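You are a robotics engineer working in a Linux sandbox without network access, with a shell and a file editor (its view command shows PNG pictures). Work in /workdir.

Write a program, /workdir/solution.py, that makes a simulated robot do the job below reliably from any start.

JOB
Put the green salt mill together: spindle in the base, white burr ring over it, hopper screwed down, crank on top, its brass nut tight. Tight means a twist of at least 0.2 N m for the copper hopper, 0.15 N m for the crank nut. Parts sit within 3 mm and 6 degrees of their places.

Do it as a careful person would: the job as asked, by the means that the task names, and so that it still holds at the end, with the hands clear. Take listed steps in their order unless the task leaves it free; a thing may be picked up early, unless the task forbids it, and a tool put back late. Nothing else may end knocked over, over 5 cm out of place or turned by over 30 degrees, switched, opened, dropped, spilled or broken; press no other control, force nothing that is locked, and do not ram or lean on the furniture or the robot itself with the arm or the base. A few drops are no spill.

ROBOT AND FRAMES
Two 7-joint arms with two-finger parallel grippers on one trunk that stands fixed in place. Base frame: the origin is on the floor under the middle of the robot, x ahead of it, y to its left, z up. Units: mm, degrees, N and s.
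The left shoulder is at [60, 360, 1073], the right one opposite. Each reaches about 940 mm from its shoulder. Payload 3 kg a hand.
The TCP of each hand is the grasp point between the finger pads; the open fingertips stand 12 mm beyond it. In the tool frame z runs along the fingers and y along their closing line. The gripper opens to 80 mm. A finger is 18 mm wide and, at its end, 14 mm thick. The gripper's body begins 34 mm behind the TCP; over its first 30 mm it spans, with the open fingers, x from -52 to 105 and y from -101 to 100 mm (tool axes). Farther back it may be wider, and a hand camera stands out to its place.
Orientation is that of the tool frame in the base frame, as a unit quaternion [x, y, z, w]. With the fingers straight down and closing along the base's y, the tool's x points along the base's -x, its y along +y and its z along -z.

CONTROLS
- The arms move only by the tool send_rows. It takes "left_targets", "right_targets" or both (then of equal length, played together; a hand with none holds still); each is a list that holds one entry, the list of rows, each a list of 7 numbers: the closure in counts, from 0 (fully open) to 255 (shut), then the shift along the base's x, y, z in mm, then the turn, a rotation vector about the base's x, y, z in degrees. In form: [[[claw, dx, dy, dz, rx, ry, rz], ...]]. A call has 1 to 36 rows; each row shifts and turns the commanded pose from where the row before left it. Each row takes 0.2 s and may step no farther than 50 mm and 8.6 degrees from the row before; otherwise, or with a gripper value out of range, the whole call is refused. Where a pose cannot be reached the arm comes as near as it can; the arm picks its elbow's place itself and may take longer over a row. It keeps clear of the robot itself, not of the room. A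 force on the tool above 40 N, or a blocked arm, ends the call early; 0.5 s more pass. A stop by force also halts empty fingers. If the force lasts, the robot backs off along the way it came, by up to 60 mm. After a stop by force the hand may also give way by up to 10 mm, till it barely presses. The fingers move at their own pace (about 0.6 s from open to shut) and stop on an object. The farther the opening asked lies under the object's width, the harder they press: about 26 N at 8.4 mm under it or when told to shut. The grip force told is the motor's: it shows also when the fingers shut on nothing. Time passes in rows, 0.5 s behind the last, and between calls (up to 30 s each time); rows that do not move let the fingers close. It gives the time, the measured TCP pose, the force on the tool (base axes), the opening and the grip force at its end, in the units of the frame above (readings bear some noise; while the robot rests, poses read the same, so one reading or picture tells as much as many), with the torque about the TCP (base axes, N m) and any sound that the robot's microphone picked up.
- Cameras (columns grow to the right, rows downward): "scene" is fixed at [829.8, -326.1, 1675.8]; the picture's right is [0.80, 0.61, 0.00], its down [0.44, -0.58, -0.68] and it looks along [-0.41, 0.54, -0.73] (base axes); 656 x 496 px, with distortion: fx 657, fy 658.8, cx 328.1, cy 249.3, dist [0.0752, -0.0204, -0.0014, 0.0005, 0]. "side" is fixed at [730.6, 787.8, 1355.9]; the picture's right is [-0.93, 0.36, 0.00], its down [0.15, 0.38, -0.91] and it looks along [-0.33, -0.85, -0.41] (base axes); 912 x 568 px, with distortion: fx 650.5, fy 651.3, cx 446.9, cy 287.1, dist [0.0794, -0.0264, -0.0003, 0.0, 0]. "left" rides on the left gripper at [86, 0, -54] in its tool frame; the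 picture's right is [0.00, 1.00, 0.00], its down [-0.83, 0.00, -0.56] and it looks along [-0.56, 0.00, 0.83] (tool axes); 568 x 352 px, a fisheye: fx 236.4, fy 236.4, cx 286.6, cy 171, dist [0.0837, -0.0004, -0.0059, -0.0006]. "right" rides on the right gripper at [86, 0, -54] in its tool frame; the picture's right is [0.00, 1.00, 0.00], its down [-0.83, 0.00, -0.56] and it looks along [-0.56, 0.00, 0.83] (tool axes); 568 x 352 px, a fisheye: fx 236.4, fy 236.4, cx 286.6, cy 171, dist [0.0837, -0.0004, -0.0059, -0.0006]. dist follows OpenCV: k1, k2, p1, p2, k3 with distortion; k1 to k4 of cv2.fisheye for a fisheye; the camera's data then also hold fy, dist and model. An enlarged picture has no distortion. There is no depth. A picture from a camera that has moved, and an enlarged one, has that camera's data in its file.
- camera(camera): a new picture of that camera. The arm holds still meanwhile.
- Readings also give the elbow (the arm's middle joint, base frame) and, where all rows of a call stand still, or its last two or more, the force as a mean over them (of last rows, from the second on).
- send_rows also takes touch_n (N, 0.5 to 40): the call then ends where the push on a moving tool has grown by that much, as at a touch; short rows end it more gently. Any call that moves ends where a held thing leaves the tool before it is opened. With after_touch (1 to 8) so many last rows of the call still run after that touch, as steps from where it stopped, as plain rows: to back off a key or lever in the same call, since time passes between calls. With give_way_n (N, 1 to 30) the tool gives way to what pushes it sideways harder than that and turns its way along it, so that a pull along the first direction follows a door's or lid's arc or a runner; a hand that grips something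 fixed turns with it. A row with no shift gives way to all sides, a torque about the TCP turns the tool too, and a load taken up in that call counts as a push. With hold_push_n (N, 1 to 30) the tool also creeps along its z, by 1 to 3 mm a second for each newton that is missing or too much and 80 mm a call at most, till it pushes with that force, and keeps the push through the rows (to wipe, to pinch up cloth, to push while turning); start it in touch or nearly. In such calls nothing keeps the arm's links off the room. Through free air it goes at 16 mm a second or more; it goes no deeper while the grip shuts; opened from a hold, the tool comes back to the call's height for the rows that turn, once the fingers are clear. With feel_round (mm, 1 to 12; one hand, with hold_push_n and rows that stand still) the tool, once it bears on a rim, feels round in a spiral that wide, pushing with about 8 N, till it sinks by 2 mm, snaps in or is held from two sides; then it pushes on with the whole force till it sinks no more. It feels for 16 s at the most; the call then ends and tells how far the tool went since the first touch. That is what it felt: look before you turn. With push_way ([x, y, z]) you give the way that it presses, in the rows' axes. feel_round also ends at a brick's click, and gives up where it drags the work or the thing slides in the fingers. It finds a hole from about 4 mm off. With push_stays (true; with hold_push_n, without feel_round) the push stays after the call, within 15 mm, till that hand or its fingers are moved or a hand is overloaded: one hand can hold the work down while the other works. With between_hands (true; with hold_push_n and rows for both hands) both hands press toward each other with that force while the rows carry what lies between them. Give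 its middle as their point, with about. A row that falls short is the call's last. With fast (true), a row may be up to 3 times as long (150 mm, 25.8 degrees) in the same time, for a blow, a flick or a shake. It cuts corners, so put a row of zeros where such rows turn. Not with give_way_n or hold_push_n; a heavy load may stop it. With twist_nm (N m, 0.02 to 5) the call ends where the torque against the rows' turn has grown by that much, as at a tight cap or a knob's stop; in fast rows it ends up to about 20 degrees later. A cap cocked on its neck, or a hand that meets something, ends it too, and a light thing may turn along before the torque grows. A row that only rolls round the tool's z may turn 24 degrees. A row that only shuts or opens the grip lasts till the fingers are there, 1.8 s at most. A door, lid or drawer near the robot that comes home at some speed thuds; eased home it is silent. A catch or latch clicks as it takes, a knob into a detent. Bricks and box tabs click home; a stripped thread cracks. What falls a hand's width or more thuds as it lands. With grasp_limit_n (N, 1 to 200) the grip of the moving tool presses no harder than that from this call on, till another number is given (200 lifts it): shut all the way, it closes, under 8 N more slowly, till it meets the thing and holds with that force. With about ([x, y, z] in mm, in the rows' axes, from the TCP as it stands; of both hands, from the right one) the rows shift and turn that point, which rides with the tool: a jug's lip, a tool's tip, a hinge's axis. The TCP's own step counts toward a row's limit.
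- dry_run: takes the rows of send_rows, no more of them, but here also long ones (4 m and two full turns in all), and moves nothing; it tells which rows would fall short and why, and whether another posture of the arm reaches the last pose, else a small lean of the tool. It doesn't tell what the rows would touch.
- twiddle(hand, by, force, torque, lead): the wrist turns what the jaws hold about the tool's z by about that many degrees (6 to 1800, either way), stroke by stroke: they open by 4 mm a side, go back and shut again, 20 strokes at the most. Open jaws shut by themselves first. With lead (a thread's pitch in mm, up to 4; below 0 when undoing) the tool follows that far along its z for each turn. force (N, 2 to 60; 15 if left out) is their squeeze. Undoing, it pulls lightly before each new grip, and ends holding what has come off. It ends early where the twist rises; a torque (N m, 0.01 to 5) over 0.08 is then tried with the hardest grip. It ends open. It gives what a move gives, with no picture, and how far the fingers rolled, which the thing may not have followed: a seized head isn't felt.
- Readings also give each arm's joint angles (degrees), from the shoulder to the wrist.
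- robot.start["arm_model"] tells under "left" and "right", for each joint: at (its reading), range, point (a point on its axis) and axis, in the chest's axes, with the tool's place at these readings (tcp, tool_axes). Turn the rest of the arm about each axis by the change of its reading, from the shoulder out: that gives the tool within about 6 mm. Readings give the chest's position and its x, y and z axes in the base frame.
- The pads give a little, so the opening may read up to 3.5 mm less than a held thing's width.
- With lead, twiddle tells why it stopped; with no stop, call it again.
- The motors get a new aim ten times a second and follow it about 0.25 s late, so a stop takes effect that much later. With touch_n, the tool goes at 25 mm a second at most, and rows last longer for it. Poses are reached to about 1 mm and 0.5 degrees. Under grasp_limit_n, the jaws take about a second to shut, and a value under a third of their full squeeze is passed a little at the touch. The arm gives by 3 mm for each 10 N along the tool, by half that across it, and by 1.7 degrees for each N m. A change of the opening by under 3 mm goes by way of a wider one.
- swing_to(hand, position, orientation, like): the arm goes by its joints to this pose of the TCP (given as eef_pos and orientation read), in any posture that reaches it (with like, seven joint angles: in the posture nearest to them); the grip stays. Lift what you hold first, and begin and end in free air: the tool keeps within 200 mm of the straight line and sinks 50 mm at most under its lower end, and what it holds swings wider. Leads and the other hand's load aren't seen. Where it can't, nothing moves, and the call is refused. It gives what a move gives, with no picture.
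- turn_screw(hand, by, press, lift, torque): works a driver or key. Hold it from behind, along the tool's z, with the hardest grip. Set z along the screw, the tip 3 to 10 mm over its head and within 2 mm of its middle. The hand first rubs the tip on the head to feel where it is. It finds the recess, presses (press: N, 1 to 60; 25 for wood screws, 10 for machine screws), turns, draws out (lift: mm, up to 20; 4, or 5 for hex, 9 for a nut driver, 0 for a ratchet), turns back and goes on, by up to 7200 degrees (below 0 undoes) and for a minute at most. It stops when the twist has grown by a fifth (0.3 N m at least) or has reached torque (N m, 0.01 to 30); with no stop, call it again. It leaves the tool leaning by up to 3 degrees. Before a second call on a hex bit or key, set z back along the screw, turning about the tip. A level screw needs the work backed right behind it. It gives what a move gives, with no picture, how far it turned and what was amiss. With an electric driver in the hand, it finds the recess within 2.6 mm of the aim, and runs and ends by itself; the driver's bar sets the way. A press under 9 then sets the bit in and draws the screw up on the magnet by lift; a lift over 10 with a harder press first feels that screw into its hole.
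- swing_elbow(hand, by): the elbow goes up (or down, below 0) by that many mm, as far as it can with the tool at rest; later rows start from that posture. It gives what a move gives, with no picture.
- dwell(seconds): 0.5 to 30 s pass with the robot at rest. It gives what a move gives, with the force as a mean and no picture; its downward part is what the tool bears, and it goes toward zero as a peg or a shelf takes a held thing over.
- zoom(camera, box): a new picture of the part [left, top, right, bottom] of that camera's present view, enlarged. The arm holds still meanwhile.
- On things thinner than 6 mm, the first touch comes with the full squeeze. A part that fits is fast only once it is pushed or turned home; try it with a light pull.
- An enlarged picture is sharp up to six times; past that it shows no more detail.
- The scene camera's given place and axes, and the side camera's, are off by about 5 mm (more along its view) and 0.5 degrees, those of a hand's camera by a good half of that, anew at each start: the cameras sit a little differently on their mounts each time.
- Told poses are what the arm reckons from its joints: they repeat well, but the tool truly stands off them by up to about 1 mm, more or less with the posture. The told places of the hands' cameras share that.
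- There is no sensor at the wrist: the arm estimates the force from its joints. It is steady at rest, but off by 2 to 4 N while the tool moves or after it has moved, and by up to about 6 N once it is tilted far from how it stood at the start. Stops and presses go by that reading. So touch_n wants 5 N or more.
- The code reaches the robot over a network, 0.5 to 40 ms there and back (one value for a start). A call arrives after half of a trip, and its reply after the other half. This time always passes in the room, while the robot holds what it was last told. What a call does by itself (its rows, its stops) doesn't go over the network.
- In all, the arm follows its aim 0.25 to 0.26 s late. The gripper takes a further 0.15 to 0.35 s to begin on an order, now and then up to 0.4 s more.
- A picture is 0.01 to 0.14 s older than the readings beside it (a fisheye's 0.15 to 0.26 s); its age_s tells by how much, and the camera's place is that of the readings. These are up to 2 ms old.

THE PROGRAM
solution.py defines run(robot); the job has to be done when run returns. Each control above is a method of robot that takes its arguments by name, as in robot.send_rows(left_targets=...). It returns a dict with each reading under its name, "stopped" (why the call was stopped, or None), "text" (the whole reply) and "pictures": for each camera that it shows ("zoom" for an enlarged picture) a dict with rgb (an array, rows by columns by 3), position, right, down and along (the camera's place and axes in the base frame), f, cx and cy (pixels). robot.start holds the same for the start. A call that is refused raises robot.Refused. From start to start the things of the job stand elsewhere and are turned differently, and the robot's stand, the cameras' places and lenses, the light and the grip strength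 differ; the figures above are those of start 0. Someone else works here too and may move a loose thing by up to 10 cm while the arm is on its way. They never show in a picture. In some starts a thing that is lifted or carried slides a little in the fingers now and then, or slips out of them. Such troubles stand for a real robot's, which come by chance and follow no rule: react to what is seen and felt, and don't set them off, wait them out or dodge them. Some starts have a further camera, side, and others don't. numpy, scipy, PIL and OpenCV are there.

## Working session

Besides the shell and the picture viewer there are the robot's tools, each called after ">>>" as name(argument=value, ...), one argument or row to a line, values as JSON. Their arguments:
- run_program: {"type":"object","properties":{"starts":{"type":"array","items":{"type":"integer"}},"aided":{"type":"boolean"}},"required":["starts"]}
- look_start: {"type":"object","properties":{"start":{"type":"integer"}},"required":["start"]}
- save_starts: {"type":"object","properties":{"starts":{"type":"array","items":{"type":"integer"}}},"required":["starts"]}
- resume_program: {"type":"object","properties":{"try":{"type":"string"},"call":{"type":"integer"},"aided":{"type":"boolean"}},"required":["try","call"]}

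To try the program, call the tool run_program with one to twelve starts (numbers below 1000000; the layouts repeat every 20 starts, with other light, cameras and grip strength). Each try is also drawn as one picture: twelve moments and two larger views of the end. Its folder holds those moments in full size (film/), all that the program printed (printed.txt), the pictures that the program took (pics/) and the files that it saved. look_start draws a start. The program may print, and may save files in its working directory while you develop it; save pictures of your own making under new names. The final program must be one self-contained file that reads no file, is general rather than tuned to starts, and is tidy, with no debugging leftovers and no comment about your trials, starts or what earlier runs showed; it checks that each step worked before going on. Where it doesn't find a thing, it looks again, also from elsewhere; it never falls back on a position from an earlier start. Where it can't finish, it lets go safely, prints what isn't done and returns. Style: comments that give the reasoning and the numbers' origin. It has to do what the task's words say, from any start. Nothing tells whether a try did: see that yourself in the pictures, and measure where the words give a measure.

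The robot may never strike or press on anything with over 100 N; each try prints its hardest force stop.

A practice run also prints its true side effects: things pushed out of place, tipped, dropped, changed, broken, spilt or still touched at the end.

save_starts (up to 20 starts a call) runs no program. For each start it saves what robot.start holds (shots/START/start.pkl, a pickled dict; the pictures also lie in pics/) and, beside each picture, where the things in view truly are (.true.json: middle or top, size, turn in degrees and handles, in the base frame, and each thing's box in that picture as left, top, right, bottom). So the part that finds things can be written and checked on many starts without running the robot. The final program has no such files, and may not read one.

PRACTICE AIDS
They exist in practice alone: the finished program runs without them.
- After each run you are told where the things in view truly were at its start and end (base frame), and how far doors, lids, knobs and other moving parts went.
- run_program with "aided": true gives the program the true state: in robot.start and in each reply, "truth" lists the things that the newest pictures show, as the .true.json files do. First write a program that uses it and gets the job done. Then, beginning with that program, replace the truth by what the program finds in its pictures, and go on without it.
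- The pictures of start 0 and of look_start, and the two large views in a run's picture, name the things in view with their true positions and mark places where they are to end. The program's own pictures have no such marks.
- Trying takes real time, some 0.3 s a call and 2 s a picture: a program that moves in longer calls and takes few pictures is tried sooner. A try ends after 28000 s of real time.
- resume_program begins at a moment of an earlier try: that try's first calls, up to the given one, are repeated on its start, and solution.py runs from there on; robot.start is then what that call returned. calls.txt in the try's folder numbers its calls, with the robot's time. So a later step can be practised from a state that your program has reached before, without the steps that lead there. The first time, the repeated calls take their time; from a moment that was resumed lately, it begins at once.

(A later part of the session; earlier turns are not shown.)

```bash
cd /workdir && cat src/3_vision.py src/4_arm.py
```

```text
# ---------------------------------------------------------------------------
# Seeing: shapes are matched to the edges of a picture. Only an edge's
# direction counts, so the light and the colour cast do not matter.
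# ---------------------------------------------------------------------------

def sample(image, where):
    """The image's values at an (n, m, 2) array of pixel places; zero outside it."""
    where = np.asarray(where, np.float32)
    return np.vstack([cv2.remap(image, where[k:k + 30000], None, cv2.INTER_LINEAR)
                      for k in range(0, len(where), 30000)])


def camera_pose(picture):
    axes = np.array([picture["right"], picture["down"], picture["along"]], float).T
    return Pose(picture["position"], Rotation.from_matrix(axes).as_matrix())


class View:
    """A picture with its camera. In the way, as (shape, pose): its own hand; all blockers."""

    def __init__(self, picture):
        self.rgb = np.asarray(picture["rgb"])
        self.camera = camera_pose(picture)
        self.focal = np.array([picture["f"], picture.get("fy", picture["f"])], np.float32)
        self.centre = np.array([picture["cx"], picture["cy"]], np.float32)
        self.model, self.dist = picture.get("model"), picture.get("dist")
        self.hand, self.blockers, self.tool = [], [], None
        # The root evens out the contrast of black, green and white parts.
        self.tones = np.sqrt(self.rgb.astype(np.float32) / 255 + 0.01)
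        self._fields = {}

    def project(self, points):
        q = (np.asarray(points, np.float32) - self.camera.p.astype(np.float32)) \
            @ self.camera.R.astype(np.float32)
        xy = q[..., :2] / np.maximum(q[..., 2:], 1e-3)
        if self.model is not None:
            k = [float(v) for v in self.dist]
            r = np.maximum(np.linalg.norm(xy, axis=-1, keepdims=True), 1e-6)
            if self.model == "fisheye":
                a = np.arctan(r)
                xy = xy / r * a * np.polyval(k[::-1] + [1], a * a)
            else:
                r2, x, y = np.minimum(r * r, 2), xy[..., :1], xy[..., 1:]
                xy = xy * np.polyval([k[4], k[1], k[0], 1], r2) + np.concatenate(
                    [2 * k[2] * x * y + k[3] * (r2 + 2 * x * x),
                     2 * k[3] * x * y + k[2] * (r2 + 2 * y * y)], axis=-1)
        return xy * self.focal + self.centre

    def contains(self, pixels, margin=3):
        return ((pixels >= margin) & (pixels < np.array(self.rgb.shape[1::-1]) - margin)).all(-1)

    def scale(self, point):
        """Pixels for each mm at that point."""
        offset = point - self.camera.p
        depth = np.linalg.norm(offset) if self.model == "fisheye" else offset @ self.camera.axis
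        return float(self.focal[0] / max(depth, 20))

    def normals(self, points, tangents):
        along = unit(self.project(points + 0.25 * tangents) - self.project(points - 0.25 * tangents))
        return along[..., ::-1] * (-1, 1)

    def field(self, spread):
        """Edge directions as doubled angles, of length up to 1, smeared over spread pixels."""
        spread = 2 ** (round(2 * np.log2(spread)) / 2) if spread > 0.8 else 0
        if 0 not in self._fields:
            smooth = cv2.GaussianBlur(self.tones, (0, 0), 0.9)
            gx = cv2.Sobel(smooth, cv2.CV_32F, 1, 0) / 8
            gy = cv2.Sobel(smooth, cv2.CV_32F, 0, 1) / 8
            power = (gx * gx + gy * gy).sum(2)
            # Most of any picture is blank, so the median is its grain.
            grain = 6 * np.median(power) + 1e-5
            self._fields[0] = (np.dstack([(gx * gx - gy * gy).sum(2), (2 * gx * gy).sum(2)])
                               / (power + grain)[..., None]).astype(np.float32)
        if spread not in self._fields:
            self._fields[spread] = cv2.GaussianBlur(self._fields[0], (0, 0), spread)
        return self._fields[spread]

    def roughness(self):
        """0 where the picture is blank or softly shaded, up to 1 on the edges of things."""
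        smooth = cv2.GaussianBlur(self.tones, (0, 0), 1.2)
        slope = np.hypot(*(cv2.Sobel(smooth, cv2.CV_32F, k, 1 - k) / 8 for k in (0, 1))).max(2)
        return np.clip((slope - 3 * np.median(slope) - 0.001) / 0.005, 0, 1)

    def paleness(self):
        """1 where the picture is about as light as the white table top."""
        light = cv2.GaussianBlur(self.tones.min(2), (0, 0), 2)
        return (light > 0.78 * np.percentile(light, 88)).astype(np.float32)

    def bareness(self):
        """1 on the blank table top; the plate is as pale, but 0.08 warmer in log(red / blue)."""
        blank = self.paleness() * (1 - self.roughness())
        warmth = cv2.GaussianBlur(2 * np.log(self.tones[..., 0] / self.tones[..., 2]), (0, 0), 4)
        return blank * (warmth < np.percentile(warmth[blank >= blank.max()], 25) + 0.05)

    def around(self, image, points, mm):
        """An image's mean within about mm of the points."""
        spread = mm * self.scale(points.mean(0))
        return sample(cv2.GaussianBlur(image, (0, 0), spread), self.project(points)[:, None])[:, 0]

    def agreement(self, points, tangents, slack=0.0):
        """For (n, m, 3) edge points: how well the picture's edges run along them, -1 to 1."""
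        normal = self.normals(points, tangents)
        found = sample(self.field(slack * self.scale(points.reshape(-1, 3).mean(0))),
                       self.project(points))
        return (found[..., 0] * (normal[..., 0] ** 2 - normal[..., 1] ** 2)
                + found[..., 1] * 2 * normal[..., 0] * normal[..., 1])

    def nearest_edges(self, pixels, normals, reach):
        """Offset along each normal to the best edge within reach pixels, and its weight."""
        steps = np.arange(-reach - 1, reach + 1.01, 0.5)
        if "smooth" not in self._fields:
            self._fields["smooth"] = cv2.GaussianBlur(self.tones, (0, 0), 1.0)
        values = sample(self._fields["smooth"], pixels[:, None] + steps[:, None] * normals[:, None])
        slope, steps = np.linalg.norm(values[:, 2:] - values[:, :-2], axis=2), steps[1:-1]
        peaks = slope[:, 1:-1] * ((slope[:, 1:-1] >= slope[:, 2:]) & (slope[:, 1:-1] > slope[:, :-2]))
        best = (peaks * np.exp(-0.5 * (steps[1:-1] / reach) ** 2)).argmax(1)
        rows = np.arange(len(pixels))
        a, b, c = slope[rows, best], slope[rows, best + 1], slope[rows, best + 2]
        offset = steps[best + 1] + np.clip(0.25 * (a - c) / np.minimum(a - 2 * b + c, -1e-9), -0.5, 0.5)
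        there = sample(self.field(0), (pixels + offset[:, None] * normals)[:, None])[:, 0]
        along = (there[:, 0] * (normals[:, 0] ** 2 - normals[:, 1] ** 2)
                 + there[:, 1] * 2 * normals[:, 0] * normals[:, 1])
        return offset, np.clip(along, 0, 1) ** 2 * (peaks[rows, best] > 0)

    def edges_of(self, shape, pose):
        points, tangents = shape.edges(pose, self.camera.p, self.blockers)
        inside = self.contains(self.project(pose(points)))
        return points[inside], tangents[inside]


class Freedom:
    """One way in which a pose is unsure: a shift along, or with `about` a turn round, a way.

    span is how far to search on either side; the fit takes half of it as the likely error.
    """

    def __init__(self, way, span, about=None):
        self.way, self.span, self.about = unit(way), span, about

    def moved(self, pose, by):
        if self.about is None:
            return pose.shifted(self.way * by)
        return pose.turned(self.way * by, self.about)

    def rate(self, points):
        if self.about is None:
            return np.tile(self.way, (len(points), 1))
        return np.cross(self.way, points - self.about) * np.pi / 180


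def shifts(*spans, axes=np.eye(3)):
    return [Freedom(axes[:, k], span) for k, span in enumerate(spans) if span]


def match(shape, pose, views):
    """The share of the shape's visible edges that the pictures confirm."""
    scores = []
    for view in views:
        points, tangents = view.edges_of(shape, pose)
        if len(points):
            scores.append(view.agreement(pose(points)[None], (tangents @ pose.R.T)[None])[0])
    return float(np.hstack(scores).mean()) if sum(map(len, scores)) > 15 else 0.0


def scan(shape, pose, views, freedoms, step, keep=1):
    """The best poses on a grid whose neighbours lie about step mm apart."""
    edges = [(view, *view.edges_of(shape, pose)) for view in views]
    edges = [(view, points[::1 + len(points) // 150], tangents[::1 + len(points) // 150])
             for view, points, tangents in edges if len(points)]
    if not edges:
        return [pose]
    cloud = pose(np.vstack([points for _, points, _ in edges]))
    R, p, sizes = pose.R[None], pose.p[None], []
    for freedom in freedoms:
        speed = np.sqrt((freedom.rate(cloud) ** 2).sum(1).mean())
        n = int(round(freedom.span * speed / step))
        moves = [freedom.moved(Pose(), by)
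                 for by in np.linspace(-1, 1, 2 * n + 1) * freedom.span * (n > 0)]
        turns, places = np.array([m.R for m in moves]), np.array([m.p for m in moves])
        p = (np.einsum("mij,nj->nmi", turns, p) + places).reshape(-1, 3)
        R = np.einsum("mij,njk->nmik", turns, R).reshape(-1, 3, 3)
        sizes.append(len(moves))
    score = np.zeros(len(p))
    for view, points, tangents in edges:
        for k in range(0, len(p), 4000):
            axes = R[k:k + 4000].transpose(0, 2, 1)
            score[k:k + 4000] += view.agreement(points @ axes + p[k:k + 4000, None],
                                                tangents @ axes, 0.6 * step).sum(1)
    cells = np.array(np.unravel_index(np.arange(len(p)), sizes)).T
    best = []
    while len(best) < keep and np.isfinite(score.max()):
        k = score.argmax()
        best.append(Pose(p[k], R[k]))
        score[np.abs(cells - cells[k]).max(1) <= 1] = -np.inf
    return best


def refine(shape, pose, views, freedoms, reach):
    """Draw the shape's edges onto the nearest picture edges, from reach mm down to 0.3."""
    total = np.zeros(len(freedoms))
    likely = np.diag([2 / freedom.span for freedom in freedoms])
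    edges = [(view, *view.edges_of(shape, pose)) for view in views]
    for width in np.geomspace(max(reach, 0.3), 0.3, 5):
        rates, offsets, weights = [], [], []
        for view, points, tangents in edges:
            if len(points) < 5:
                continue
            points, scale = pose(points), view.scale(pose(points).mean(0))
            pixels, normals = view.project(points), view.normals(points, tangents @ pose.R.T)
            offset, weight = view.nearest_edges(pixels, normals, max(2, round(width * scale)))
            noise = max(0.6, 0.25 * width * scale)
            rates.append(np.array([((view.project(points + 0.1 * freedom.rate(points)) - pixels)
                                    * normals).sum(1) * 10 for freedom in freedoms]).T / noise)
            offsets.append(offset / noise)
            weights.append(weight)
        if not rates:
            break
        rates, offsets, weights = np.vstack(rates), np.hstack(offsets), np.hstack(weights)
        move = np.zeros(len(freedoms))
        for _ in range(8):
            # Neighbouring points err alike, so each counts as a tenth of a measurement.
            w = np.sqrt(0.1 * weights / (1 + (rates @ move - offsets) ** 2))
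            move = np.linalg.lstsq(np.vstack([rates * w[:, None], likely]),
                                   np.r_[offsets * w, -likely @ total], rcond=None)[0]
        for freedom, by in zip(freedoms, move):
            pose = freedom.moved(pose, by)
        total += move
    return pose


def fit(shape, guess, views, freedoms, step=1.0, keep=4):
    """The pose near the guess that suits the pictures best, and how well it does."""
    poses = [refine(shape, pose, views, freedoms, step)
             for pose in scan(shape, guess, views, freedoms, step, keep)]
    scores = [match(shape, pose, views) for pose in poses]
    pose = refine(shape, poses[int(np.argmax(scores))], views, freedoms, 0.4)
    return pose, match(shape, pose, views)


def plainest(fits):
    """Of fits with ever more freedom, the first one that no later one clearly beats.

    One picture tells distance poorly, so a free fit can gain a little by going far astray.
    """
    best = None
    for pose, score in fits:
        if best is None or score > best[1] + 0.07:
            best = pose, score
    return best


def spots(part, tilt, view, places, step, keep):
    """The likeliest poses of a part resting at that tilt, among places that lie step mm apart."""
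    if not len(places):
        return []
    shape, rest, is_round = part.shape, part.resting(tilt), part.round and tilt % 180 == 0
    # Counted from the direction to the camera, a shape looks much the same at all places.
    away = turn(EZ * np.degrees(np.arctan2(*(places - view.camera.p).T[1::-1]))[:, None])
    typical = np.argsort(np.linalg.norm(places - view.camera.p, axis=1))[len(places) // 2]
    reach = np.sqrt((rest(shape.cloud)[:, :2] ** 2).sum(1).mean())
    spins = [0] if is_round else np.linspace(0, 360, int(2 * np.pi * reach / step), False)
    models = [Pose(R=turn(EZ * spin)) @ rest for spin in spins]
    scores = []
    for model in models:
        points, tangents = shape.edges(Pose(places[typical], away[typical]) @ model, view.camera.p)
        some = slice(None, None, 1 + len(points) // (90 if is_round else 60))
        axes = away.transpose(0, 2, 1)
        scores.append(view.agreement(model(points[some]) @ axes + places[:, None],
                                     tangents[some] @ model.R.T @ axes, 0.5 * step).mean(1))
    score, spin = np.max(scores, axis=0), np.argmax(scores, axis=0)
    best = []
    while len(best) < keep and score.max() > 0:
        k = score.argmax()
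        best.append(Pose(places[k], away[k]) @ models[spin[k]])
        score[np.linalg.norm(places - places[k], axis=1) < 12] = 0
    return best


def tint_of(shape, pose, view):
    """The shape's colour against that of the table round it."""
    points = shape.cloud[::1 + len(shape.cloud) // 300]
    points = pose(points[~shape.hides(points, pose.inverse()(view.camera.p))])
    middle = np.r_[points.mean(0)[:2], points[:, 2].min()]
    around = np.array([middle + r * heading(a) for a in range(0, 360, 10) for r in (45, 70, 95)])
    colours = []
    for where in view.project(points), view.project(around):
        where = where[view.contains(where)].astype(int)
        colours.append(np.log(view.rgb[where[:, 1], where[:, 0]] + 8.0).reshape(-1, 3))
    if min(map(len, colours)) < 3:
        return np.full(2, np.inf)
    # The table is the brighter half of the surroundings; the rest is shadow, floor or things.
    table = colours[1][colours[1].sum(1) >= np.median(colours[1].sum(1))]
    own, white = (np.median(c[:, [0, 2]] - c[:, [1]], axis=0) for c in (colours[0], table))
    return own - white


# ---------------------------------------------------------------------------
# Moving
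# ---------------------------------------------------------------------------

DOWN = np.diag([-1.0, 1.0, -1.0])     # fingers down, closing along the base's y
SHUT = 255


class Trouble(Exception):
    """A step did not go as planned."""


class Lost(Trouble):
    """A thing was not seen from any lookout."""


def facing(yaw, tilt=0.0):
    """Fingers down, turned by yaw; with tilt they point ahead, the camera passing under."""
    return turn(EZ * yaw) @ DOWN @ turn(-EY * tilt)


def closure_for(width):
    return int(round(SHUT * (1 - min(width, 80) / 80)))


def opening_for(part, skew=0.0):
    """8 mm to spare on each side, also for 18 mm wide fingers that stand askew to the part."""
    skew = np.radians(abs(skew))
    return (part.width + 18 * np.sin(skew)) / np.cos(skew) + 16


def skew_of(pose, hand):
    return 90 - angle_between(pose.axis, hand.R[:, 1])


def squared(pose, hand):
    """The pose that the closing pads give a part: its axis square to their closing line."""
    way = unit(np.cross(hand.R[:, 1], pose.axis))
    return pose.turned(way * skew_of(pose, hand), hand(EZ * PAD_MIDDLE))


def room_for(hand, opening, cloud):
    """The least gap between a cloud of points and a hand on its way straight down to that pose."""
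    return gap(BODY + fingers(opening), [hand.shifted(EZ * up) for up in range(0, 200, 20)], cloud)


def wrist_of(hand):
    return hand(-210 * EZ)


class Arm:
    def __init__(self, robot, name, readings):
        self.robot, self.name, self.readings = robot, name, readings
        self.side = 1 if name == "left" else -1
        self.shoulder = np.array(readings["chest position"]) + robot.start["arm_model"][name]["point"][0]
        self.fisheye = View(robot.start["pictures"][name])
        self.aim = self.pose          # the commanded pose, which rows start from
        self.closure = 0
        self.part = self.held = None  # what it holds, and that part's pose in the tool frame
        self.misses = 0               # insertions tried with this grip
        self.told_mount = self.mount = self.pose.inverse() @ self.fisheye.camera
        self.calibrated = self.at_rest = False

    @property
    def pose(self):
        return Pose(self.readings[self.name + "_eef_pos"],
                    Rotation.from_quat(self.readings[self.name + "_orientation"]).as_matrix())

    @property
    def width(self):
        return self.readings[self.name + "_width"]

    @property
    def force(self):
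        return np.array(self.readings[self.name + "_wrist_force"])

    @property
    def torque(self):
        return np.array(self.readings[self.name + "_ft_torque"])

    def call(self, control, **arguments):
        reply = getattr(self.robot, control)(**arguments)
        self.readings.update(reply)
        self.at_rest = False
        return reply

    def rest(self, seconds=0.8):
        """A picture is up to 0.26 s older than its pose, so the arm must have settled."""
        if not self.at_rest:
            self.call("dwell", seconds=seconds)
            self.at_rest = True

    def easy_yaw(self, point):
        """The yaw at which the last joint is in the middle of its range (+-164) there."""
        return bearing(np.asarray(point) - self.shoulder) - 45 * self.side

    def yaw_of(self, pose):
        """A pose's turn about its own axis, counted so as not to pass the joint's stop."""
        level = swing(pose.axis, -EZ) @ pose.R
        middle = self.easy_yaw(pose.p)
        return middle + wrap(bearing(-level[:, 0]) - middle)

    def effort(self, hand):
        """A cost that grows towards the last joint's stop and the end of the arm's reach."""
        roll = abs(self.yaw_of(hand) - self.easy_yaw(hand.p))
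        stretch = apart(self.shoulder, wrist_of(hand))
        return (roll / 100) ** 3 + max(0, stretch - 550) / 40 if roll < 155 and stretch < 830 else np.inf

    def rows_to(self, start, goal, step, turn_step=8.0, eased=False):
        yaws = self.yaw_of(start), self.yaw_of(goal)
        leans = turn_of(swing(-EZ, start.axis)), turn_of(swing(-EZ, goal.axis))

        def axes_at(shares):
            return [turn(leans[0] + s * (leans[1] - leans[0])) @ facing(yaws[0] + s * (yaws[1] - yaws[0]))
                    for s in shares]

        probes = axes_at(np.linspace(0, 1, 9))
        degrees = 8 * max(np.linalg.norm(turn_of(b @ a.T)) for a, b in zip(probes, probes[1:]))
        n = int(max(1, np.ceil(np.linalg.norm(goal.p - start.p) / step), np.ceil(degrees / turn_step)))
        # Half steps at both ends ease the hand in and out of the move.
        shares = np.r_[0, (np.arange(n) + 0.5) / n, 1] if eased else np.linspace(0, 1, n + 1)
        axes = axes_at(shares)
        return [[self.closure, *(goal.p - start.p) * (shares[k + 1] - shares[k]),
                 *turn_of(axes[k + 1] @ axes[k].T)] for k in range(len(shares) - 1)]

    def is_at(self, goal, mm):
        return np.linalg.norm(self.pose.p - goal.p) < mm and turn_between(self.pose, goal) < 0.6 * mm

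    def play(self, rows, **options):
        """Send rows; returns why they were stopped, or None."""
        for k in range(0, len(rows), 36):
            part = [[float(v) for v in row] for row in rows[k:k + 36]]
            stopped = self.call("send_rows", **{self.name + "_targets": [part]}, **options)["stopped"]
            for row in part:
                self.aim = Pose(self.aim.p + row[1:4], turn(row[4:]) @ self.aim.R)
            # Over many rows the commanded pose drifts from this reckoning of it.
            if stopped or not self.is_at(self.aim, 1.5):
                self.aim = self.pose
            if self.has_dropped():
                raise Trouble(f"the {self.part.name} slipped out of the fingers")
            if stopped:
                return stopped
        return None

    def can_reach(self, *goals):
        rows, start = [], self.aim
        for goal in goals:
            rows, start = rows + self.rows_to(start, goal, 400, 45), goal
        try:
            reply = self.robot.dry_run(**{self.name + "_targets": [np.array(rows).tolist()]})
        except self.robot.Refused:
            return False
        return "fall short" not in reply["text"]

    def still(self, n=1):
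        return [[self.closure, 0, 0, 0, 0, 0, 0]] * n

    def move(self, goal, step=35.0, turn_step=8.0, **options):
        return self.play(self.rows_to(self.aim, goal, step, turn_step), **options)

    def go(self, *goals, step=35.0):
        """Move through free air; being stopped or falling short is trouble."""
        rows, start = [], self.aim
        for goal in goals:
            rows, start = rows + self.rows_to(start, goal, step, eased=True), goal
        stopped = self.play(rows + self.still())
        if not stopped and not self.is_at(start, 2):
            stopped = self.play(self.rows_to(self.aim, start, 10) + self.still())
        if stopped:
            raise Trouble(f"the {self.name} arm was stopped: {stopped}")
        if not self.is_at(start, 6):
            raise Trouble(f"the {self.name} arm fell short of its goal")

    def feel_to(self, goal, force=10, step=5.0):
        """Move slowly; a touch ends the move. Returns how far short of the goal it is."""
        self.move(goal, step, turn_step=3, touch_n=force)
        return float(np.linalg.norm(self.pose.p - goal.p))

    def creep(self, goal):
        if np.linalg.norm(goal.p - self.aim.p) > 0.1 or turn_between(goal, self.aim) > 0.1:
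            stopped = self.move(goal, 5, turn_step=3, touch_n=10)
            if not self.is_at(goal, 3 if stopped else 6):
                raise Trouble(f"the {self.name} hand did not get through: {stopped or 'out of reach'}")

    def settle_at(self, goal, tolerance=0.4):
        """The joints stick about 0.5 mm off their aim; come again until it is less."""
        for _ in range(4):
            self.rest()
            error = goal.p - self.pose.p
            if np.linalg.norm(error[:2]) < tolerance and abs(error[2]) < 1:
                return
            lean = turn_of(goal.R @ self.pose.R.T)
            if np.linalg.norm(error) > 0.9 or np.linalg.norm(lean) > 0.4:
                self.aim = self.pose
            self.play(self.rows_to(self.aim, goal.shifted(3 * EZ), 5)
                      + self.rows_to(goal.shifted(3 * EZ), goal, 1.5))
        self.rest()

    def open_to(self, width):
        self.closure = closure_for(width)
        self.play(self.still(2))

    def shut(self, force=200):
        self.closure = SHUT
        self.play(self.still(3), grasp_limit_n=force)

    def let_go(self):
        self.open_to(opening_for(self.part))
        self.part = None

    def grips(self, part):
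        """Whether the fingers are shut on something as wide as the part (they read a bit less)."""
        return self.closure == SHUT and -4 < self.width - part.width < 2

    def has_dropped(self):
        return self.part is not None and self.closure == SHUT and self.width < 0.4 * self.part.width

    def zoom(self, middle, half):
        """An enlarged picture of the hand's camera, half pixels to each side of middle."""
        self.rest()
        size = np.array(self.fisheye.rgb.shape[1::-1])
        half = float(np.clip(half, 30, size.min() / 2 - 1))
        middle = np.clip(middle, half, size - half)
        box = [int(round(v)) for v in (*(middle - half), *(middle + half))]
        view = View(self.robot.zoom(camera=self.name, box=box)["pictures"]["zoom"])
        # The camera's axes are told with one more digit than the tool's.
        view.tool = Pose(self.pose.p, view.camera.R @ self.told_mount.R.T)
        view.camera = view.tool @ self.mount
        view.hand = [(Shape(boxes=PALM + fingers(self.width)), view.tool)]
        if self.part:
            view.hand.append((self.part.shape, view.tool @ self.held))
        return view

    def look(self, point, radius):
        """An enlarged picture of what lies within radius mm of a point."""
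        self.rest()
        self.fisheye.camera = self.pose @ self.mount
        return self.zoom(self.fisheye.project(point), radius * self.fisheye.scale(point))

    def calibrate(self):
        """The camera sits some 3 mm off its told place; the pads show by how much."""
        if not self.calibrated:
            self.open_to(80)
            view = self.look(self.pose.p, 62)
            seen, score = fit(pad_edges(self.width), view.tool, [view], shifts(9, 9, 9))
            if score < 0.55:
                raise Trouble(f"the {self.name} camera does not make out its own fingers")
            self.mount = self.mount.shifted(-view.tool.inverse()(seen.p))
            self.calibrated = True
```

```bash
cd /workdir && cat src/5_table.py; sed -n 1,330p src/6_job.py
```

```text
# ---------------------------------------------------------------------------
# Keeping track of what stands where
# ---------------------------------------------------------------------------

def table_grid(view, middle, radius, step):
    """Places step mm apart round the middle, at its height, that the view shows."""
    ticks = np.arange(-radius, radius, step)
    places = middle + np.array(np.meshgrid(ticks, ticks, [0])).reshape(3, -1).T
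    ahead = (places - view.camera.p) @ view.camera.axis > 50
    return places[ahead & view.contains(view.project(places))]


def has_tint(part, pose, view):
    """Against the table, colours vary little with the light; strong ones vary most."""
    return part.tint is None or (np.linalg.norm(tint_of(part.shape, pose, view) - part.tint)
                                 < 0.17 + 0.25 * np.linalg.norm(part.tint))


class Table:
    """The things as last seen. The mill is the base with what has been fixed to it for good."""

    def __init__(self):
        self.mill = Part("mill", BASE, GREEN)
        self.middle = None      # where the mill was last seen, at the height of the table
        self.places = {}        # poses of the mill and of the loose parts
        self.riders = {}        # poses, from the mill's middle, of the parts that are on it
        self.ground = None      # a grid of places 5 mm apart on the table's plane
        self.bare = False       # those that have been seen as white and blank
        self.bumps = []         # poses of the hand in which a grasp has failed

    @property
    def level(self):
        return self.middle[2]

    def note(self, part, pose):
        self.places[part] = pose
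        if part is self.mill:
            self.middle = pose.p

    def chart(self, view):
        if self.ground is None:
            ticks = np.arange(-400, 401, 5)
            self.ground = self.middle + np.stack(np.meshgrid(ticks, ticks, [0]), -1).reshape(-1, 3)
        blank = view.around(view.bareness(), self.ground, 3) > 0.93
        hand, tool = view.hand[0]
        self.bare |= blank & ~hand.hides(tool.inverse()(self.ground), tool.inverse()(view.camera.p))

    def bare_room(self):
        """For each place of the ground: how far the bare table top reaches round it.

        The top is the blank patch that surrounds the mill; an edge parts it from the floor.
        """
        side = round(np.sqrt(len(self.ground)))
        _, patches = cv2.connectedComponents(self.bare.reshape(side, side).astype(np.uint8), None, 4)
        near = self.bare & (np.linalg.norm(self.ground - self.middle, axis=1) < 150)
        top = np.bincount(patches.ravel()[near], minlength=2)[1:].argmax() + 1
        return 5 * cv2.distanceTransform(np.uint8(patches == top), cv2.DIST_L2, 3)

    def fix(self, part):
        """From now on the part counts as a piece of the mill's own shape."""
        del self.riders[part], self.places[self.mill]
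        self.mill = Part("mill", self.mill.shape.topped(part.shape, part.seat), None)
        self.note(self.mill, Pose(self.middle))

    def pose_of(self, part):
        return self.places.get(part) or Pose(self.middle) @ self.riders[part]

    def things(self, but=None):
        parts = [*self.places, *(self.riders if self.mill in self.places else ())]
        return [(part.shape, self.pose_of(part)) for part in parts if part is not but]

    def cloud(self, but=None):
        return np.vstack([np.zeros((0, 3))] + [pose(shape.cloud) for shape, pose in self.things(but)])

    def mill_cloud(self, radius, but=None):
        cloud = self.cloud(but)
        return cloud[np.hypot(*(cloud - self.middle)[:, :2].T) < radius]

    def fit(self, part, guess, view, freedoms, step, shape=None):
        view.blockers = view.hand + self.things(but=part)
        return fit(shape or part.shape, guess, [view], freedoms, step)

    def dropped(self, part, pose):
        """The pose straight down on the table."""
        return pose.shifted(EZ * (self.level - pose(part.shape.cloud)[:, 2].min()))

    def locate(self, part, guess, view, span, rise=0):
        """Fit a thing that rests on the table, up to span mm from the guess."""
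        guess = self.dropped(part, guess)
        freedoms = shifts(span, span, rise)
        if not part.round or abs(guess.axis[2]) < 0.9:
            freedoms.insert(0, Freedom(EZ, 75 * span / part.radius, guess(part.middle)))
        step = np.clip(2.5 / view.scale(guess.p), 1, 2)
        return self.fit(part, guess, view, freedoms, step)

    def in_sight(self, part, pose, view):
        view.blockers = view.hand + self.things(but=part)
        return len(view.edges_of(part.shape, pose)[0]) > 0.6 * len(part.shape.edges(pose, view.camera.p)[0])

    def review(self, view):
        """Check off all that the view should show, and forget what is no longer there."""
        for part in [part for part, pose in self.places.items() if self.in_sight(part, pose, view)]:
            pose, score = self.locate(part, self.places.pop(part), view, 6)
            if score > part.sure - 0.1:
                self.note(part, pose)

    def unexplained(self, view):
        """The view's roughness with all known things wiped out."""
        rough = view.roughness()
        for shape, pose in self.things() + view.hand[1:]:
            points = pose(shape.cloud)
            if ((points - view.camera.p) @ view.camera.axis).min() > 20:
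                hull = cv2.convexHull(view.project(points).astype(np.int32))
                cv2.fillPoly(rough, [hull], 0)
                cv2.polylines(rough, [hull], True, 0, 9)
        return rough

    def candidates(self, part, views, tilts):
        """(score, pose), the best first, where the views may show the part at one of those tilts."""
        found = []
        for view, tilt in itertools.product(views, tilts):
            # Only places on the table with unexplained edges near them are tried.
            step = min(part.radius / 5, 4 if part.round and tilt % 180 == 0 else 5)
            places = table_grid(view, self.middle, 450, step)
            if len(places):
                middles = places + part.resting(tilt)(part.middle)
                places = places[(view.around(self.unexplained(view), middles, 8) > 0.04)
                                & (view.around(view.paleness(), places, part.radius) > 0.15)]
            for guess in spots(part, tilt, view, places, step, 10):
                if has_tint(part, guess, view) and self.in_sight(part, guess, view):
                    found.append(self.locate(part, guess, view, step)[::-1])
        found.sort(key=lambda candidate: -candidate[0])
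        return [(score, pose) for k, (score, pose) in enumerate(found) if score > part.sure - 0.1
                and all(apart(pose.p, better.p) > 10 for _, better in found[:k])]

    def identify(self, part, guess, view):
        """From afar a short part looks much the same however it rests; a closer view tells."""
        readings = [self.locate(part, guess, view, 5)]
        if part.fallen and (readings[0][1] < 0.8 or guess.axis[2] < 0.9):
            step = max(1.2, part.radius / 15)
            places = table_grid(view, np.r_[guess(part.middle)[:2], self.level], 12 * step, step)
            readings += [self.locate(part, pose, view, 2 * step) for tilt in (0, *part.fallen)
                         for pose in spots(part, tilt, view, places, step, 1)]
        return plainest(sorted(readings, key=lambda reading: (reading[0].axis[2] < 0.9, -reading[1])))

    def spot_base(self, view):
        """Find the base on a table of unknown height; its size tells how far off it is."""
        best = self.mill.sure, None
        for level in range(720, 1100, 40):
            places = table_grid(view, np.array([550.0, 0, level]), 550, 8)
            for guess in spots(self.mill, 0, view, places, 8, 2):
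                if has_tint(self.mill, guess, view) and self.in_sight(self.mill, guess, view):
                    along = Freedom(guess.p - view.camera.p, 30)
                    pose, score = fit(BASE, guess, [view], [along] + shifts(5, 5), 3)
                    best = max(best, (score, pose), key=lambda candidate: candidate[0])
        if best[1]:
            self.note(self.mill, best[1])

    def clutter(self, view, rough, points):
        """How much the view shows under those points that is no part, such as a plate's rim.

        The other things on this table are at most 25 mm high.
        """
        points = points[points[:, 2] < self.level + 28] * (1, 1, 0) + EZ * self.level
        if not len(points):
            return 0.0
        return float(sample(rough, view.project([points + z * EZ for z in (0, 7, 14, 21)])).mean())


# ---------------------------------------------------------------------------
# The job
# ---------------------------------------------------------------------------

ATTEMPTS = 12
CLEARANCE = 30      # under a carried part, which may slide by half of that in the fingers
HOVER = 230         # TCP over the table when the hand is empty; the finished mill is 179 tall
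# Where a part is tried, in its play: ahead, which is along the camera's view, and aside.
PROBES = ((0, 0), (1, 0), (-1, 0), (0, 1), (0, -1), (2, 0), (-2, 0))
# Where the hand looks from: x, y from the mill and the hand's yaw.
LOOKOUTS = ((-150, 0, 0), (0, 130, 0), (0, -130, 0), (-200, 200, 0), (-200, -200, 0),
            (60, 0, 0), (0, 200, -90), (0, -200, 90))


class Job:
    def __init__(self, robot):
        self.robot = robot
        readings = dict(robot.start)
        self.arms = [Arm(robot, name, readings) for name in ("left", "right")]
        self.table = Table()
        self.active = None      # the arm that is out over the table
        self.done = []

    # ----- getting about -----

    def other(self, arm):
        return self.arms[arm is self.arms[0]]

    def stretch(self, arm, *points):
        return max(apart(arm.shoulder, point) for point in points)

    def safe_height(self, arm, *poses):
        """The TCP's height at which the hand and its load pass over all parts."""
        points = corners(BODY + fingers(80))
        if arm.part:
            points = np.vstack([points, arm.held(arm.part.shape.cloud)])
        hang = max(-(points @ pose.R[2]).min() for pose in poses)
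        # While a tilted hand turns, the ends of its palm dip.
        dip = 100 * np.sin(np.radians(max(angle_between(pose.axis, -EZ) for pose in poses))) - 20
        height = self.table.cloud()[:, 2].max(initial=self.table.level + hopper.height) + CLEARANCE
        height += max(hang, dip)
        return height if arm.part else max(height, self.table.level + HOVER)

    def rise(self, arm, height=None):
        height = height or self.safe_height(arm, arm.aim)
        if arm.aim.p[2] < height - 2:
            arm.go(raised(arm.aim, height), step=5 if arm.part else 18)

    def park(self, arm):
        goal = Pose((330, 500 * arm.side, self.table.level + 310), DOWN)
        if np.linalg.norm(arm.aim.p - goal.p) > 20:
            self.rise(arm)
            arm.go(goal)

    def take_turn(self, arm):
        if arm is not self.active:
            self.park(self.other(arm))
            self.active = arm

    def travel(self, arm, goal):
        """Up, across and gently down to the goal."""
        if apart(arm.aim.p, goal.p) > 10 or turn_between(arm.aim, goal) > 8:
            height = self.safe_height(arm, arm.aim, goal)
            self.rise(arm, height)
            arm.go(raised(goal, height), step=20 if arm.part else 35)
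        if goal.p[2] > arm.aim.p[2] + 10:
            arm.go(goal, step=18)
        arm.creep(goal)

    # ----- finding things -----

    def missing(self):
        at_hand = [*self.table.places, *self.table.riders, *self.done, *(arm.part for arm in self.arms)]
        return [part for part in (self.table.mill, hopper, block, crank, ring, spindle, nut)
                if part not in at_hand]

    def find_base(self):
        """The table's height is unknown so far, so the arms look from as high as they start."""
        table = self.table
        views = [View(picture) for picture in self.robot.start["pictures"].values()]
        for view in sorted(views, key=lambda view: view.model != "fisheye"):
            if table.middle is None:
                table.spot_base(view)
        for arm, x in itertools.product(self.arms, (550, 700, 400)):
            if table.middle is None:
                arm.go(Pose((x, 190 * arm.side, 1280), DOWN))
                arm.rest()
                for camera in (arm.name, "scene"):
                    table.spot_base(View(self.robot.camera(camera=camera)["pictures"][camera]))
        if table.middle is None:
            raise Trouble("the base is nowhere to be seen")
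        for arm in self.arms:
            arm.calibrate()
        arm = self.go_to_lookout(*LOOKOUTS[0])
        guess = table.places.pop(table.mill)
        view = arm.look(guess(EZ * 30), 90)
        along = Freedom(guess.p - view.camera.p, 35)
        pose, score = table.fit(table.mill, guess, view, [along] + shifts(22, 22), 2.5)
        if score > table.mill.sure:
            table.note(table.mill, pose)

    def go_to_lookout(self, x, y, yaw):
        goal = Pose(self.table.middle + (x, y, 340), facing(yaw))
        for arm in sorted(self.arms, key=lambda arm: (not arm.part, self.stretch(arm, goal.p))):
            if self.stretch(arm, goal.p) < 800:
                self.take_turn(arm)
                if arm.can_reach(goal):
                    self.travel(arm, goal)
                    return arm
        return None

    def search(self, arm, views):
        """Look in the views for all that is missing: standing first, then fallen over."""
        table = self.table
        for view in views if not arm.part else ():
            table.chart(view)
        for fallen in (False, True):
            for part in self.missing():
                for score, pose in table.candidates(part, views, part.fallen if fallen else (0,))[:3]:
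                    if score < 0.8 or fallen:
                        view = arm.look(pose(part.middle), part.radius + 45)
                        pose, score = table.identify(part, pose, view)
                    if score > part.sure + 0.05:
                        table.note(part, pose)
                        break

    def survey(self, needed):
        """Go from lookout to lookout until no part of the mill is missing."""
        for lookout in LOOKOUTS:
            arm = {*self.missing()} - {block} and self.go_to_lookout(*lookout)
            if arm:
                views = [arm.zoom(arm.fisheye.centre + (shift, -10), 100) for shift in (-72, 72)]
                self.search(arm, views)
        for part in (self.table.mill, needed):
            if part in self.missing():
                raise Lost(f"the {part.name} is nowhere to be seen")

    def look_round(self, arm, point):
        """Bring all within 170 mm up to date: someone may have moved things meanwhile."""
        view = arm.look(point, 170)
        self.table.review(view)
        self.search(arm, [view])
        return view

    # ----- picking up -----

    def grasps(self, part, pose):
        """Poses of the hand round the part, each with a cost for being unusual."""
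        ways = [(yaw, 0) for yaw in range(0, 360, 15)]
        if abs(pose.axis[2]) < 0.9:
            # Beside a tall thing the long palm may only find room askew; the pads then turn a
            # slender part straight, whereas a squat one could end up between them end to end.
            skews = (0, -25, 25, -50, 50) if part is spindle else (0, -15, 15)
            ways = [(bearing(pose.axis) + back + skew, abs(skew) / 2) for back in (0, 180)
                    for skew in skews]
        holds = [(EZ * (grip if pose.axis[2] > -0.5 else part.height - grip), yaw, cost + 1.5 * rank)
                 for rank, grip in enumerate(part.grips) for yaw, cost in ways]
        if part is crank:
            # With its arm away from the camera, the camera sees the mill past it.
            # By its knob it is only taken to a better place.
            holds = [(EZ * part.grips[0], bearing(pose.R[:, 0]) + off, cost) for off, cost in
                     ((0, 0), (20, 7), (-20, 7), (180, 15), (160, 22), (200, 22))]
            holds += [((KNOB_X, 0, 29), yaw, cost) for yaw, cost in ways]
        # Only a hand tilted by 42 degrees passes the spindle and takes the ring right down.
        tilts = (-42, 0, -20, 20) if part is ring else (0, -15, 15, -30, 27, -42, -50)
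        tips, floor = corners(fingers(part.width)), pose(part.shape.cloud)[:, 2].min()
        for (grip, yaw, cost), tilt in itertools.product(holds, tilts):
            hand = Pose(pose(grip), facing(yaw, tilt)) @ Pose(-EZ * PAD_MIDDLE)
            yield hand.shifted(EZ * max(0, floor + 1.6 - hand(tips)[:, 2].min())), cost

    def plan_grasp(self, part, view=None):
        """The arm and pose with the most room round the hand; if possible, one that suits the mill."""
        table = self.table
        pose, others = table.pose_of(part), table.cloud(but=part)
        own, rough = pose(part.shape.cloud), view and table.unexplained(view)
        plans = []
        for hand, cost in self.grasps(part, pose):
            skew, gripped = skew_of(pose, hand), squared(pose, hand)
            opening, held = opening_for(part, skew), hand.inverse() @ gripped
            room = min(room_for(hand, opening, others), 2 * gap(BODY, [hand], own),
                       hand(corners(BODY))[:, 2].min() - table.level)
            if room < 2.5 or (abs(skew) > 20 and gap([part.box], [gripped], others) == 0):
                continue
            cost += 90 / room + angle_between(held.axis, -EZ) / 4
            cost += 70 * sum(apart(hand.p, bump.p) < 15 and abs(hand.R[:, 1] @ bump.R[:, 1]) > 0.85
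                             for bump in table.bumps)
            if view:
                cost += 60 * sum(table.clutter(view, rough, hand(points)) for points in low_points(opening))
            if not self.landing(part, held, 0, table.mill_cloud(56, but=part)):
                cost += 80 + 2 * self.rest_for(part, held)[0]
            for arm in self.arms:
                effort = arm.effort(hand) + max(0, self.stretch(arm, table.middle) - 550) / 40
                if view:
                    effort += min(turn_between(arm.aim, hand) / 30, 1.5)
                if np.isfinite(effort):
                    plans.append((cost + effort + (arm is not self.active), arm, hand, held))
        reachable = []
        for cost, arm, hand, held in sorted(plans, key=lambda plan: plan[0])[:60]:
            if len(reachable) > 12 or (reachable and cost > reachable[0][0] + 60):
                break
            self.take_turn(arm)
            if arm.can_reach(self.hover_for(hand), hand):
                if self.plan_placing(arm, part, held):
                    return arm, hand
                reachable.append((cost, arm, hand))
        if not reachable:
            table.places.pop(part, None)
            raise Lost(f"no hand gets at the {part.name}")
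        self.take_turn(reachable[0][1])
        return reachable[0][1:]

    def hover_for(self, hand):
        """Above a grasp; a hand that points ahead would look past the part, so it hangs straight."""
        R = swing(hand.axis, -EZ) @ hand.R if hand.R[2, 0] < 0 else hand.R
        return Pose((*hand.p[:2], self.table.level + HOVER), R)

    def hover_over(self, part):
        """Come above the part, as often as it takes for the plan to suit what is seen there."""
        table = self.table
        for _ in range(4):
            self.survey(part)
            arm, hand = self.plan_grasp(part)
            arm.open_to(80)
            self.travel(arm, self.hover_for(hand))
            expected = table.places[part](part.middle)
            view = self.look_round(arm, expected)
            if not {part, table.mill} & {*self.missing()} and apart(table.places[part](part.middle), expected) < 30:
                return self.plan_grasp(part, view)
        raise Trouble(f"the {part.name} is never where it was seen")

    def see_loose(self, arm, part):
        """The last look is from just above the part, where the camera is most exact."""
        pose = self.table.places.pop(part)
        view = arm.look(pose(part.middle), part.radius + 8)
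        pose, score = self.table.locate(part, pose, view, 6, rise=1.5)
        if score < part.sure - 0.1:
            self.table.bumps.append(arm.pose)
            raise Trouble(f"the {part.name} is no longer there")
        self.table.places[part] = pose
        return pose

    def pick(self, part):
        arm, hand = self.hover_over(part)
        pose = self.table.places[part]
        self.travel(arm, raised(hand, pose(part.shape.cloud)[:, 2].max() + 35))
        self.take(arm, part, self.see_loose(arm, part) @ pose.inverse() @ hand)

    def take(self, arm, part, hand):
        pose = self.table.pose_of(part)
        arm.open_to(opening_for(part, skew_of(pose, hand)))
        above = raised(hand, pose(part.shape.cloud)[:, 2].max() + 18)
        arm.creep(above)
        arm.settle_at(above)
        if arm.feel_to(hand, force=7, step=4) > 4:
            self.table.bumps.append(hand)
            raise Trouble(f"the hand met something beside the {part.name}")
        arm.shut()
        if not arm.grips(part):
            raise Trouble(f"the fingers did not get hold of the {part.name}")
        self.table.places.pop(part, None)
        self.table.riders.pop(part, None)
        arm.part, arm.held, arm.misses = part, arm.pose.inverse() @ squared(pose, arm.pose), 0
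        arm.creep(arm.aim.shifted(EZ * 15))

    # ----- putting down -----

    def rest_for(self, part, held):
        """(cost, pose) of the best way to leave a held part on the table, as far as the hand tilts.

        That is upright, else on its side, and the spindle on its side rather than on its pin.
        The last few degrees it topples by itself, but past 110 degrees the nut falls on its head.
        """
        rests = [(np.inf, None)]
        for tilt in range(-60, 61):
            pose = self.table.dropped(part, Pose(R=facing(0, tilt) @ held.R))
            hand = (pose @ held.inverse()).shifted(-EZ * self.table.level)
            if hand(corners(BODY))[:, 2].min() > 4 and hand(corners(fingers(0)))[:, 2].min() > -1:
                lean = angle_between(pose.axis, EZ)
                on_side = abs(lean - (spindle.fallen[0] if part is spindle else 87))
                cost = min(lean + 50 * (part is spindle), 25 + on_side + 2 * max(0, lean - 100))
                rests.append((cost, pose))
        return min(rests, key=lambda rest: rest[0])

    def landing(self, part, held, yaw, others):
        """The part's pose when it bears on the mill, and the room round the hand then; or None."""
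        table = self.table
        pose = Pose(table.middle + EZ * part.lands, turn(EZ * yaw))
        hand = pose @ held.inverse()
        if apart(hand.p, pose.p) > 30 or not self.lookout_for(part, held, pose):
            return None
        if wrist_of(hand)[2] < table.level + 130:
            return None     # the wrist's housing stands out by about that much
        if part is hopper and held.axis[0] > 0.7:
            return None     # right under the camera, it would hide the mill
        if part is ring:
            # The fingers stop at the pocket's rim; by then the ring must be well inside it.
            short = max(0, table.level + 69.5 - hand(corners(fingers(part.width)))[:, 2].min())
            pose, hand = pose.shifted(EZ * short), hand.shifted(EZ * short)
            if short > 10.5:
                return None
        room = min(gap(BODY, [hand.shifted(EZ * up) for up in range(0, 100, 20)], others),
                   hand(corners(BODY))[:, 2].min() - table.level - 20)
        return (pose, room) if room > 1.5 else None

    def plan_placing(self, arm, part, held):
        """How the part is best turned on the mill, given its pose in the hand."""
        plans, others = [], self.table.cloud(but=part)
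        for yaw in range(0, 360, 15):
            hand = Pose(self.table.middle, turn(EZ * yaw)) @ held.inverse()
            roll = abs(arm.yaw_of(hand) - arm.easy_yaw(hand.p))
            # The crank turns by up to 30 degrees more to suit the hexagon.
            landing = roll < (120 if part is crank else 155) and self.landing(part, held, yaw, others)
            if landing:
                pose, room = landing
                cost = 30 / room + (roll / 70) ** 2 + max(0, self.stretch(arm, wrist_of(hand)) - 620) / 50
                if part is crank and nut in self.table.places:
                    # The knob must not stand over the hand's way to the nut.
                    cost += max(0, 220 - apart(pose(EX * KNOB_X), self.table.places[nut].p)) / 10
                plans.append((cost, pose))
        for _, pose in sorted(plans, key=lambda plan: plan[0])[:10]:
            if arm.can_reach(self.lookout_for(part, held, pose), pose @ held.inverse()):
                return pose
        return None

    def lookout_for(self, part, held, pose):
        """The hand's pose with the part clear above the mill and the camera able to see both.

        The picture reaches 40 degrees up and down; a tilted hand backs off to keep the mill in it.
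        """
        table = self.table
```

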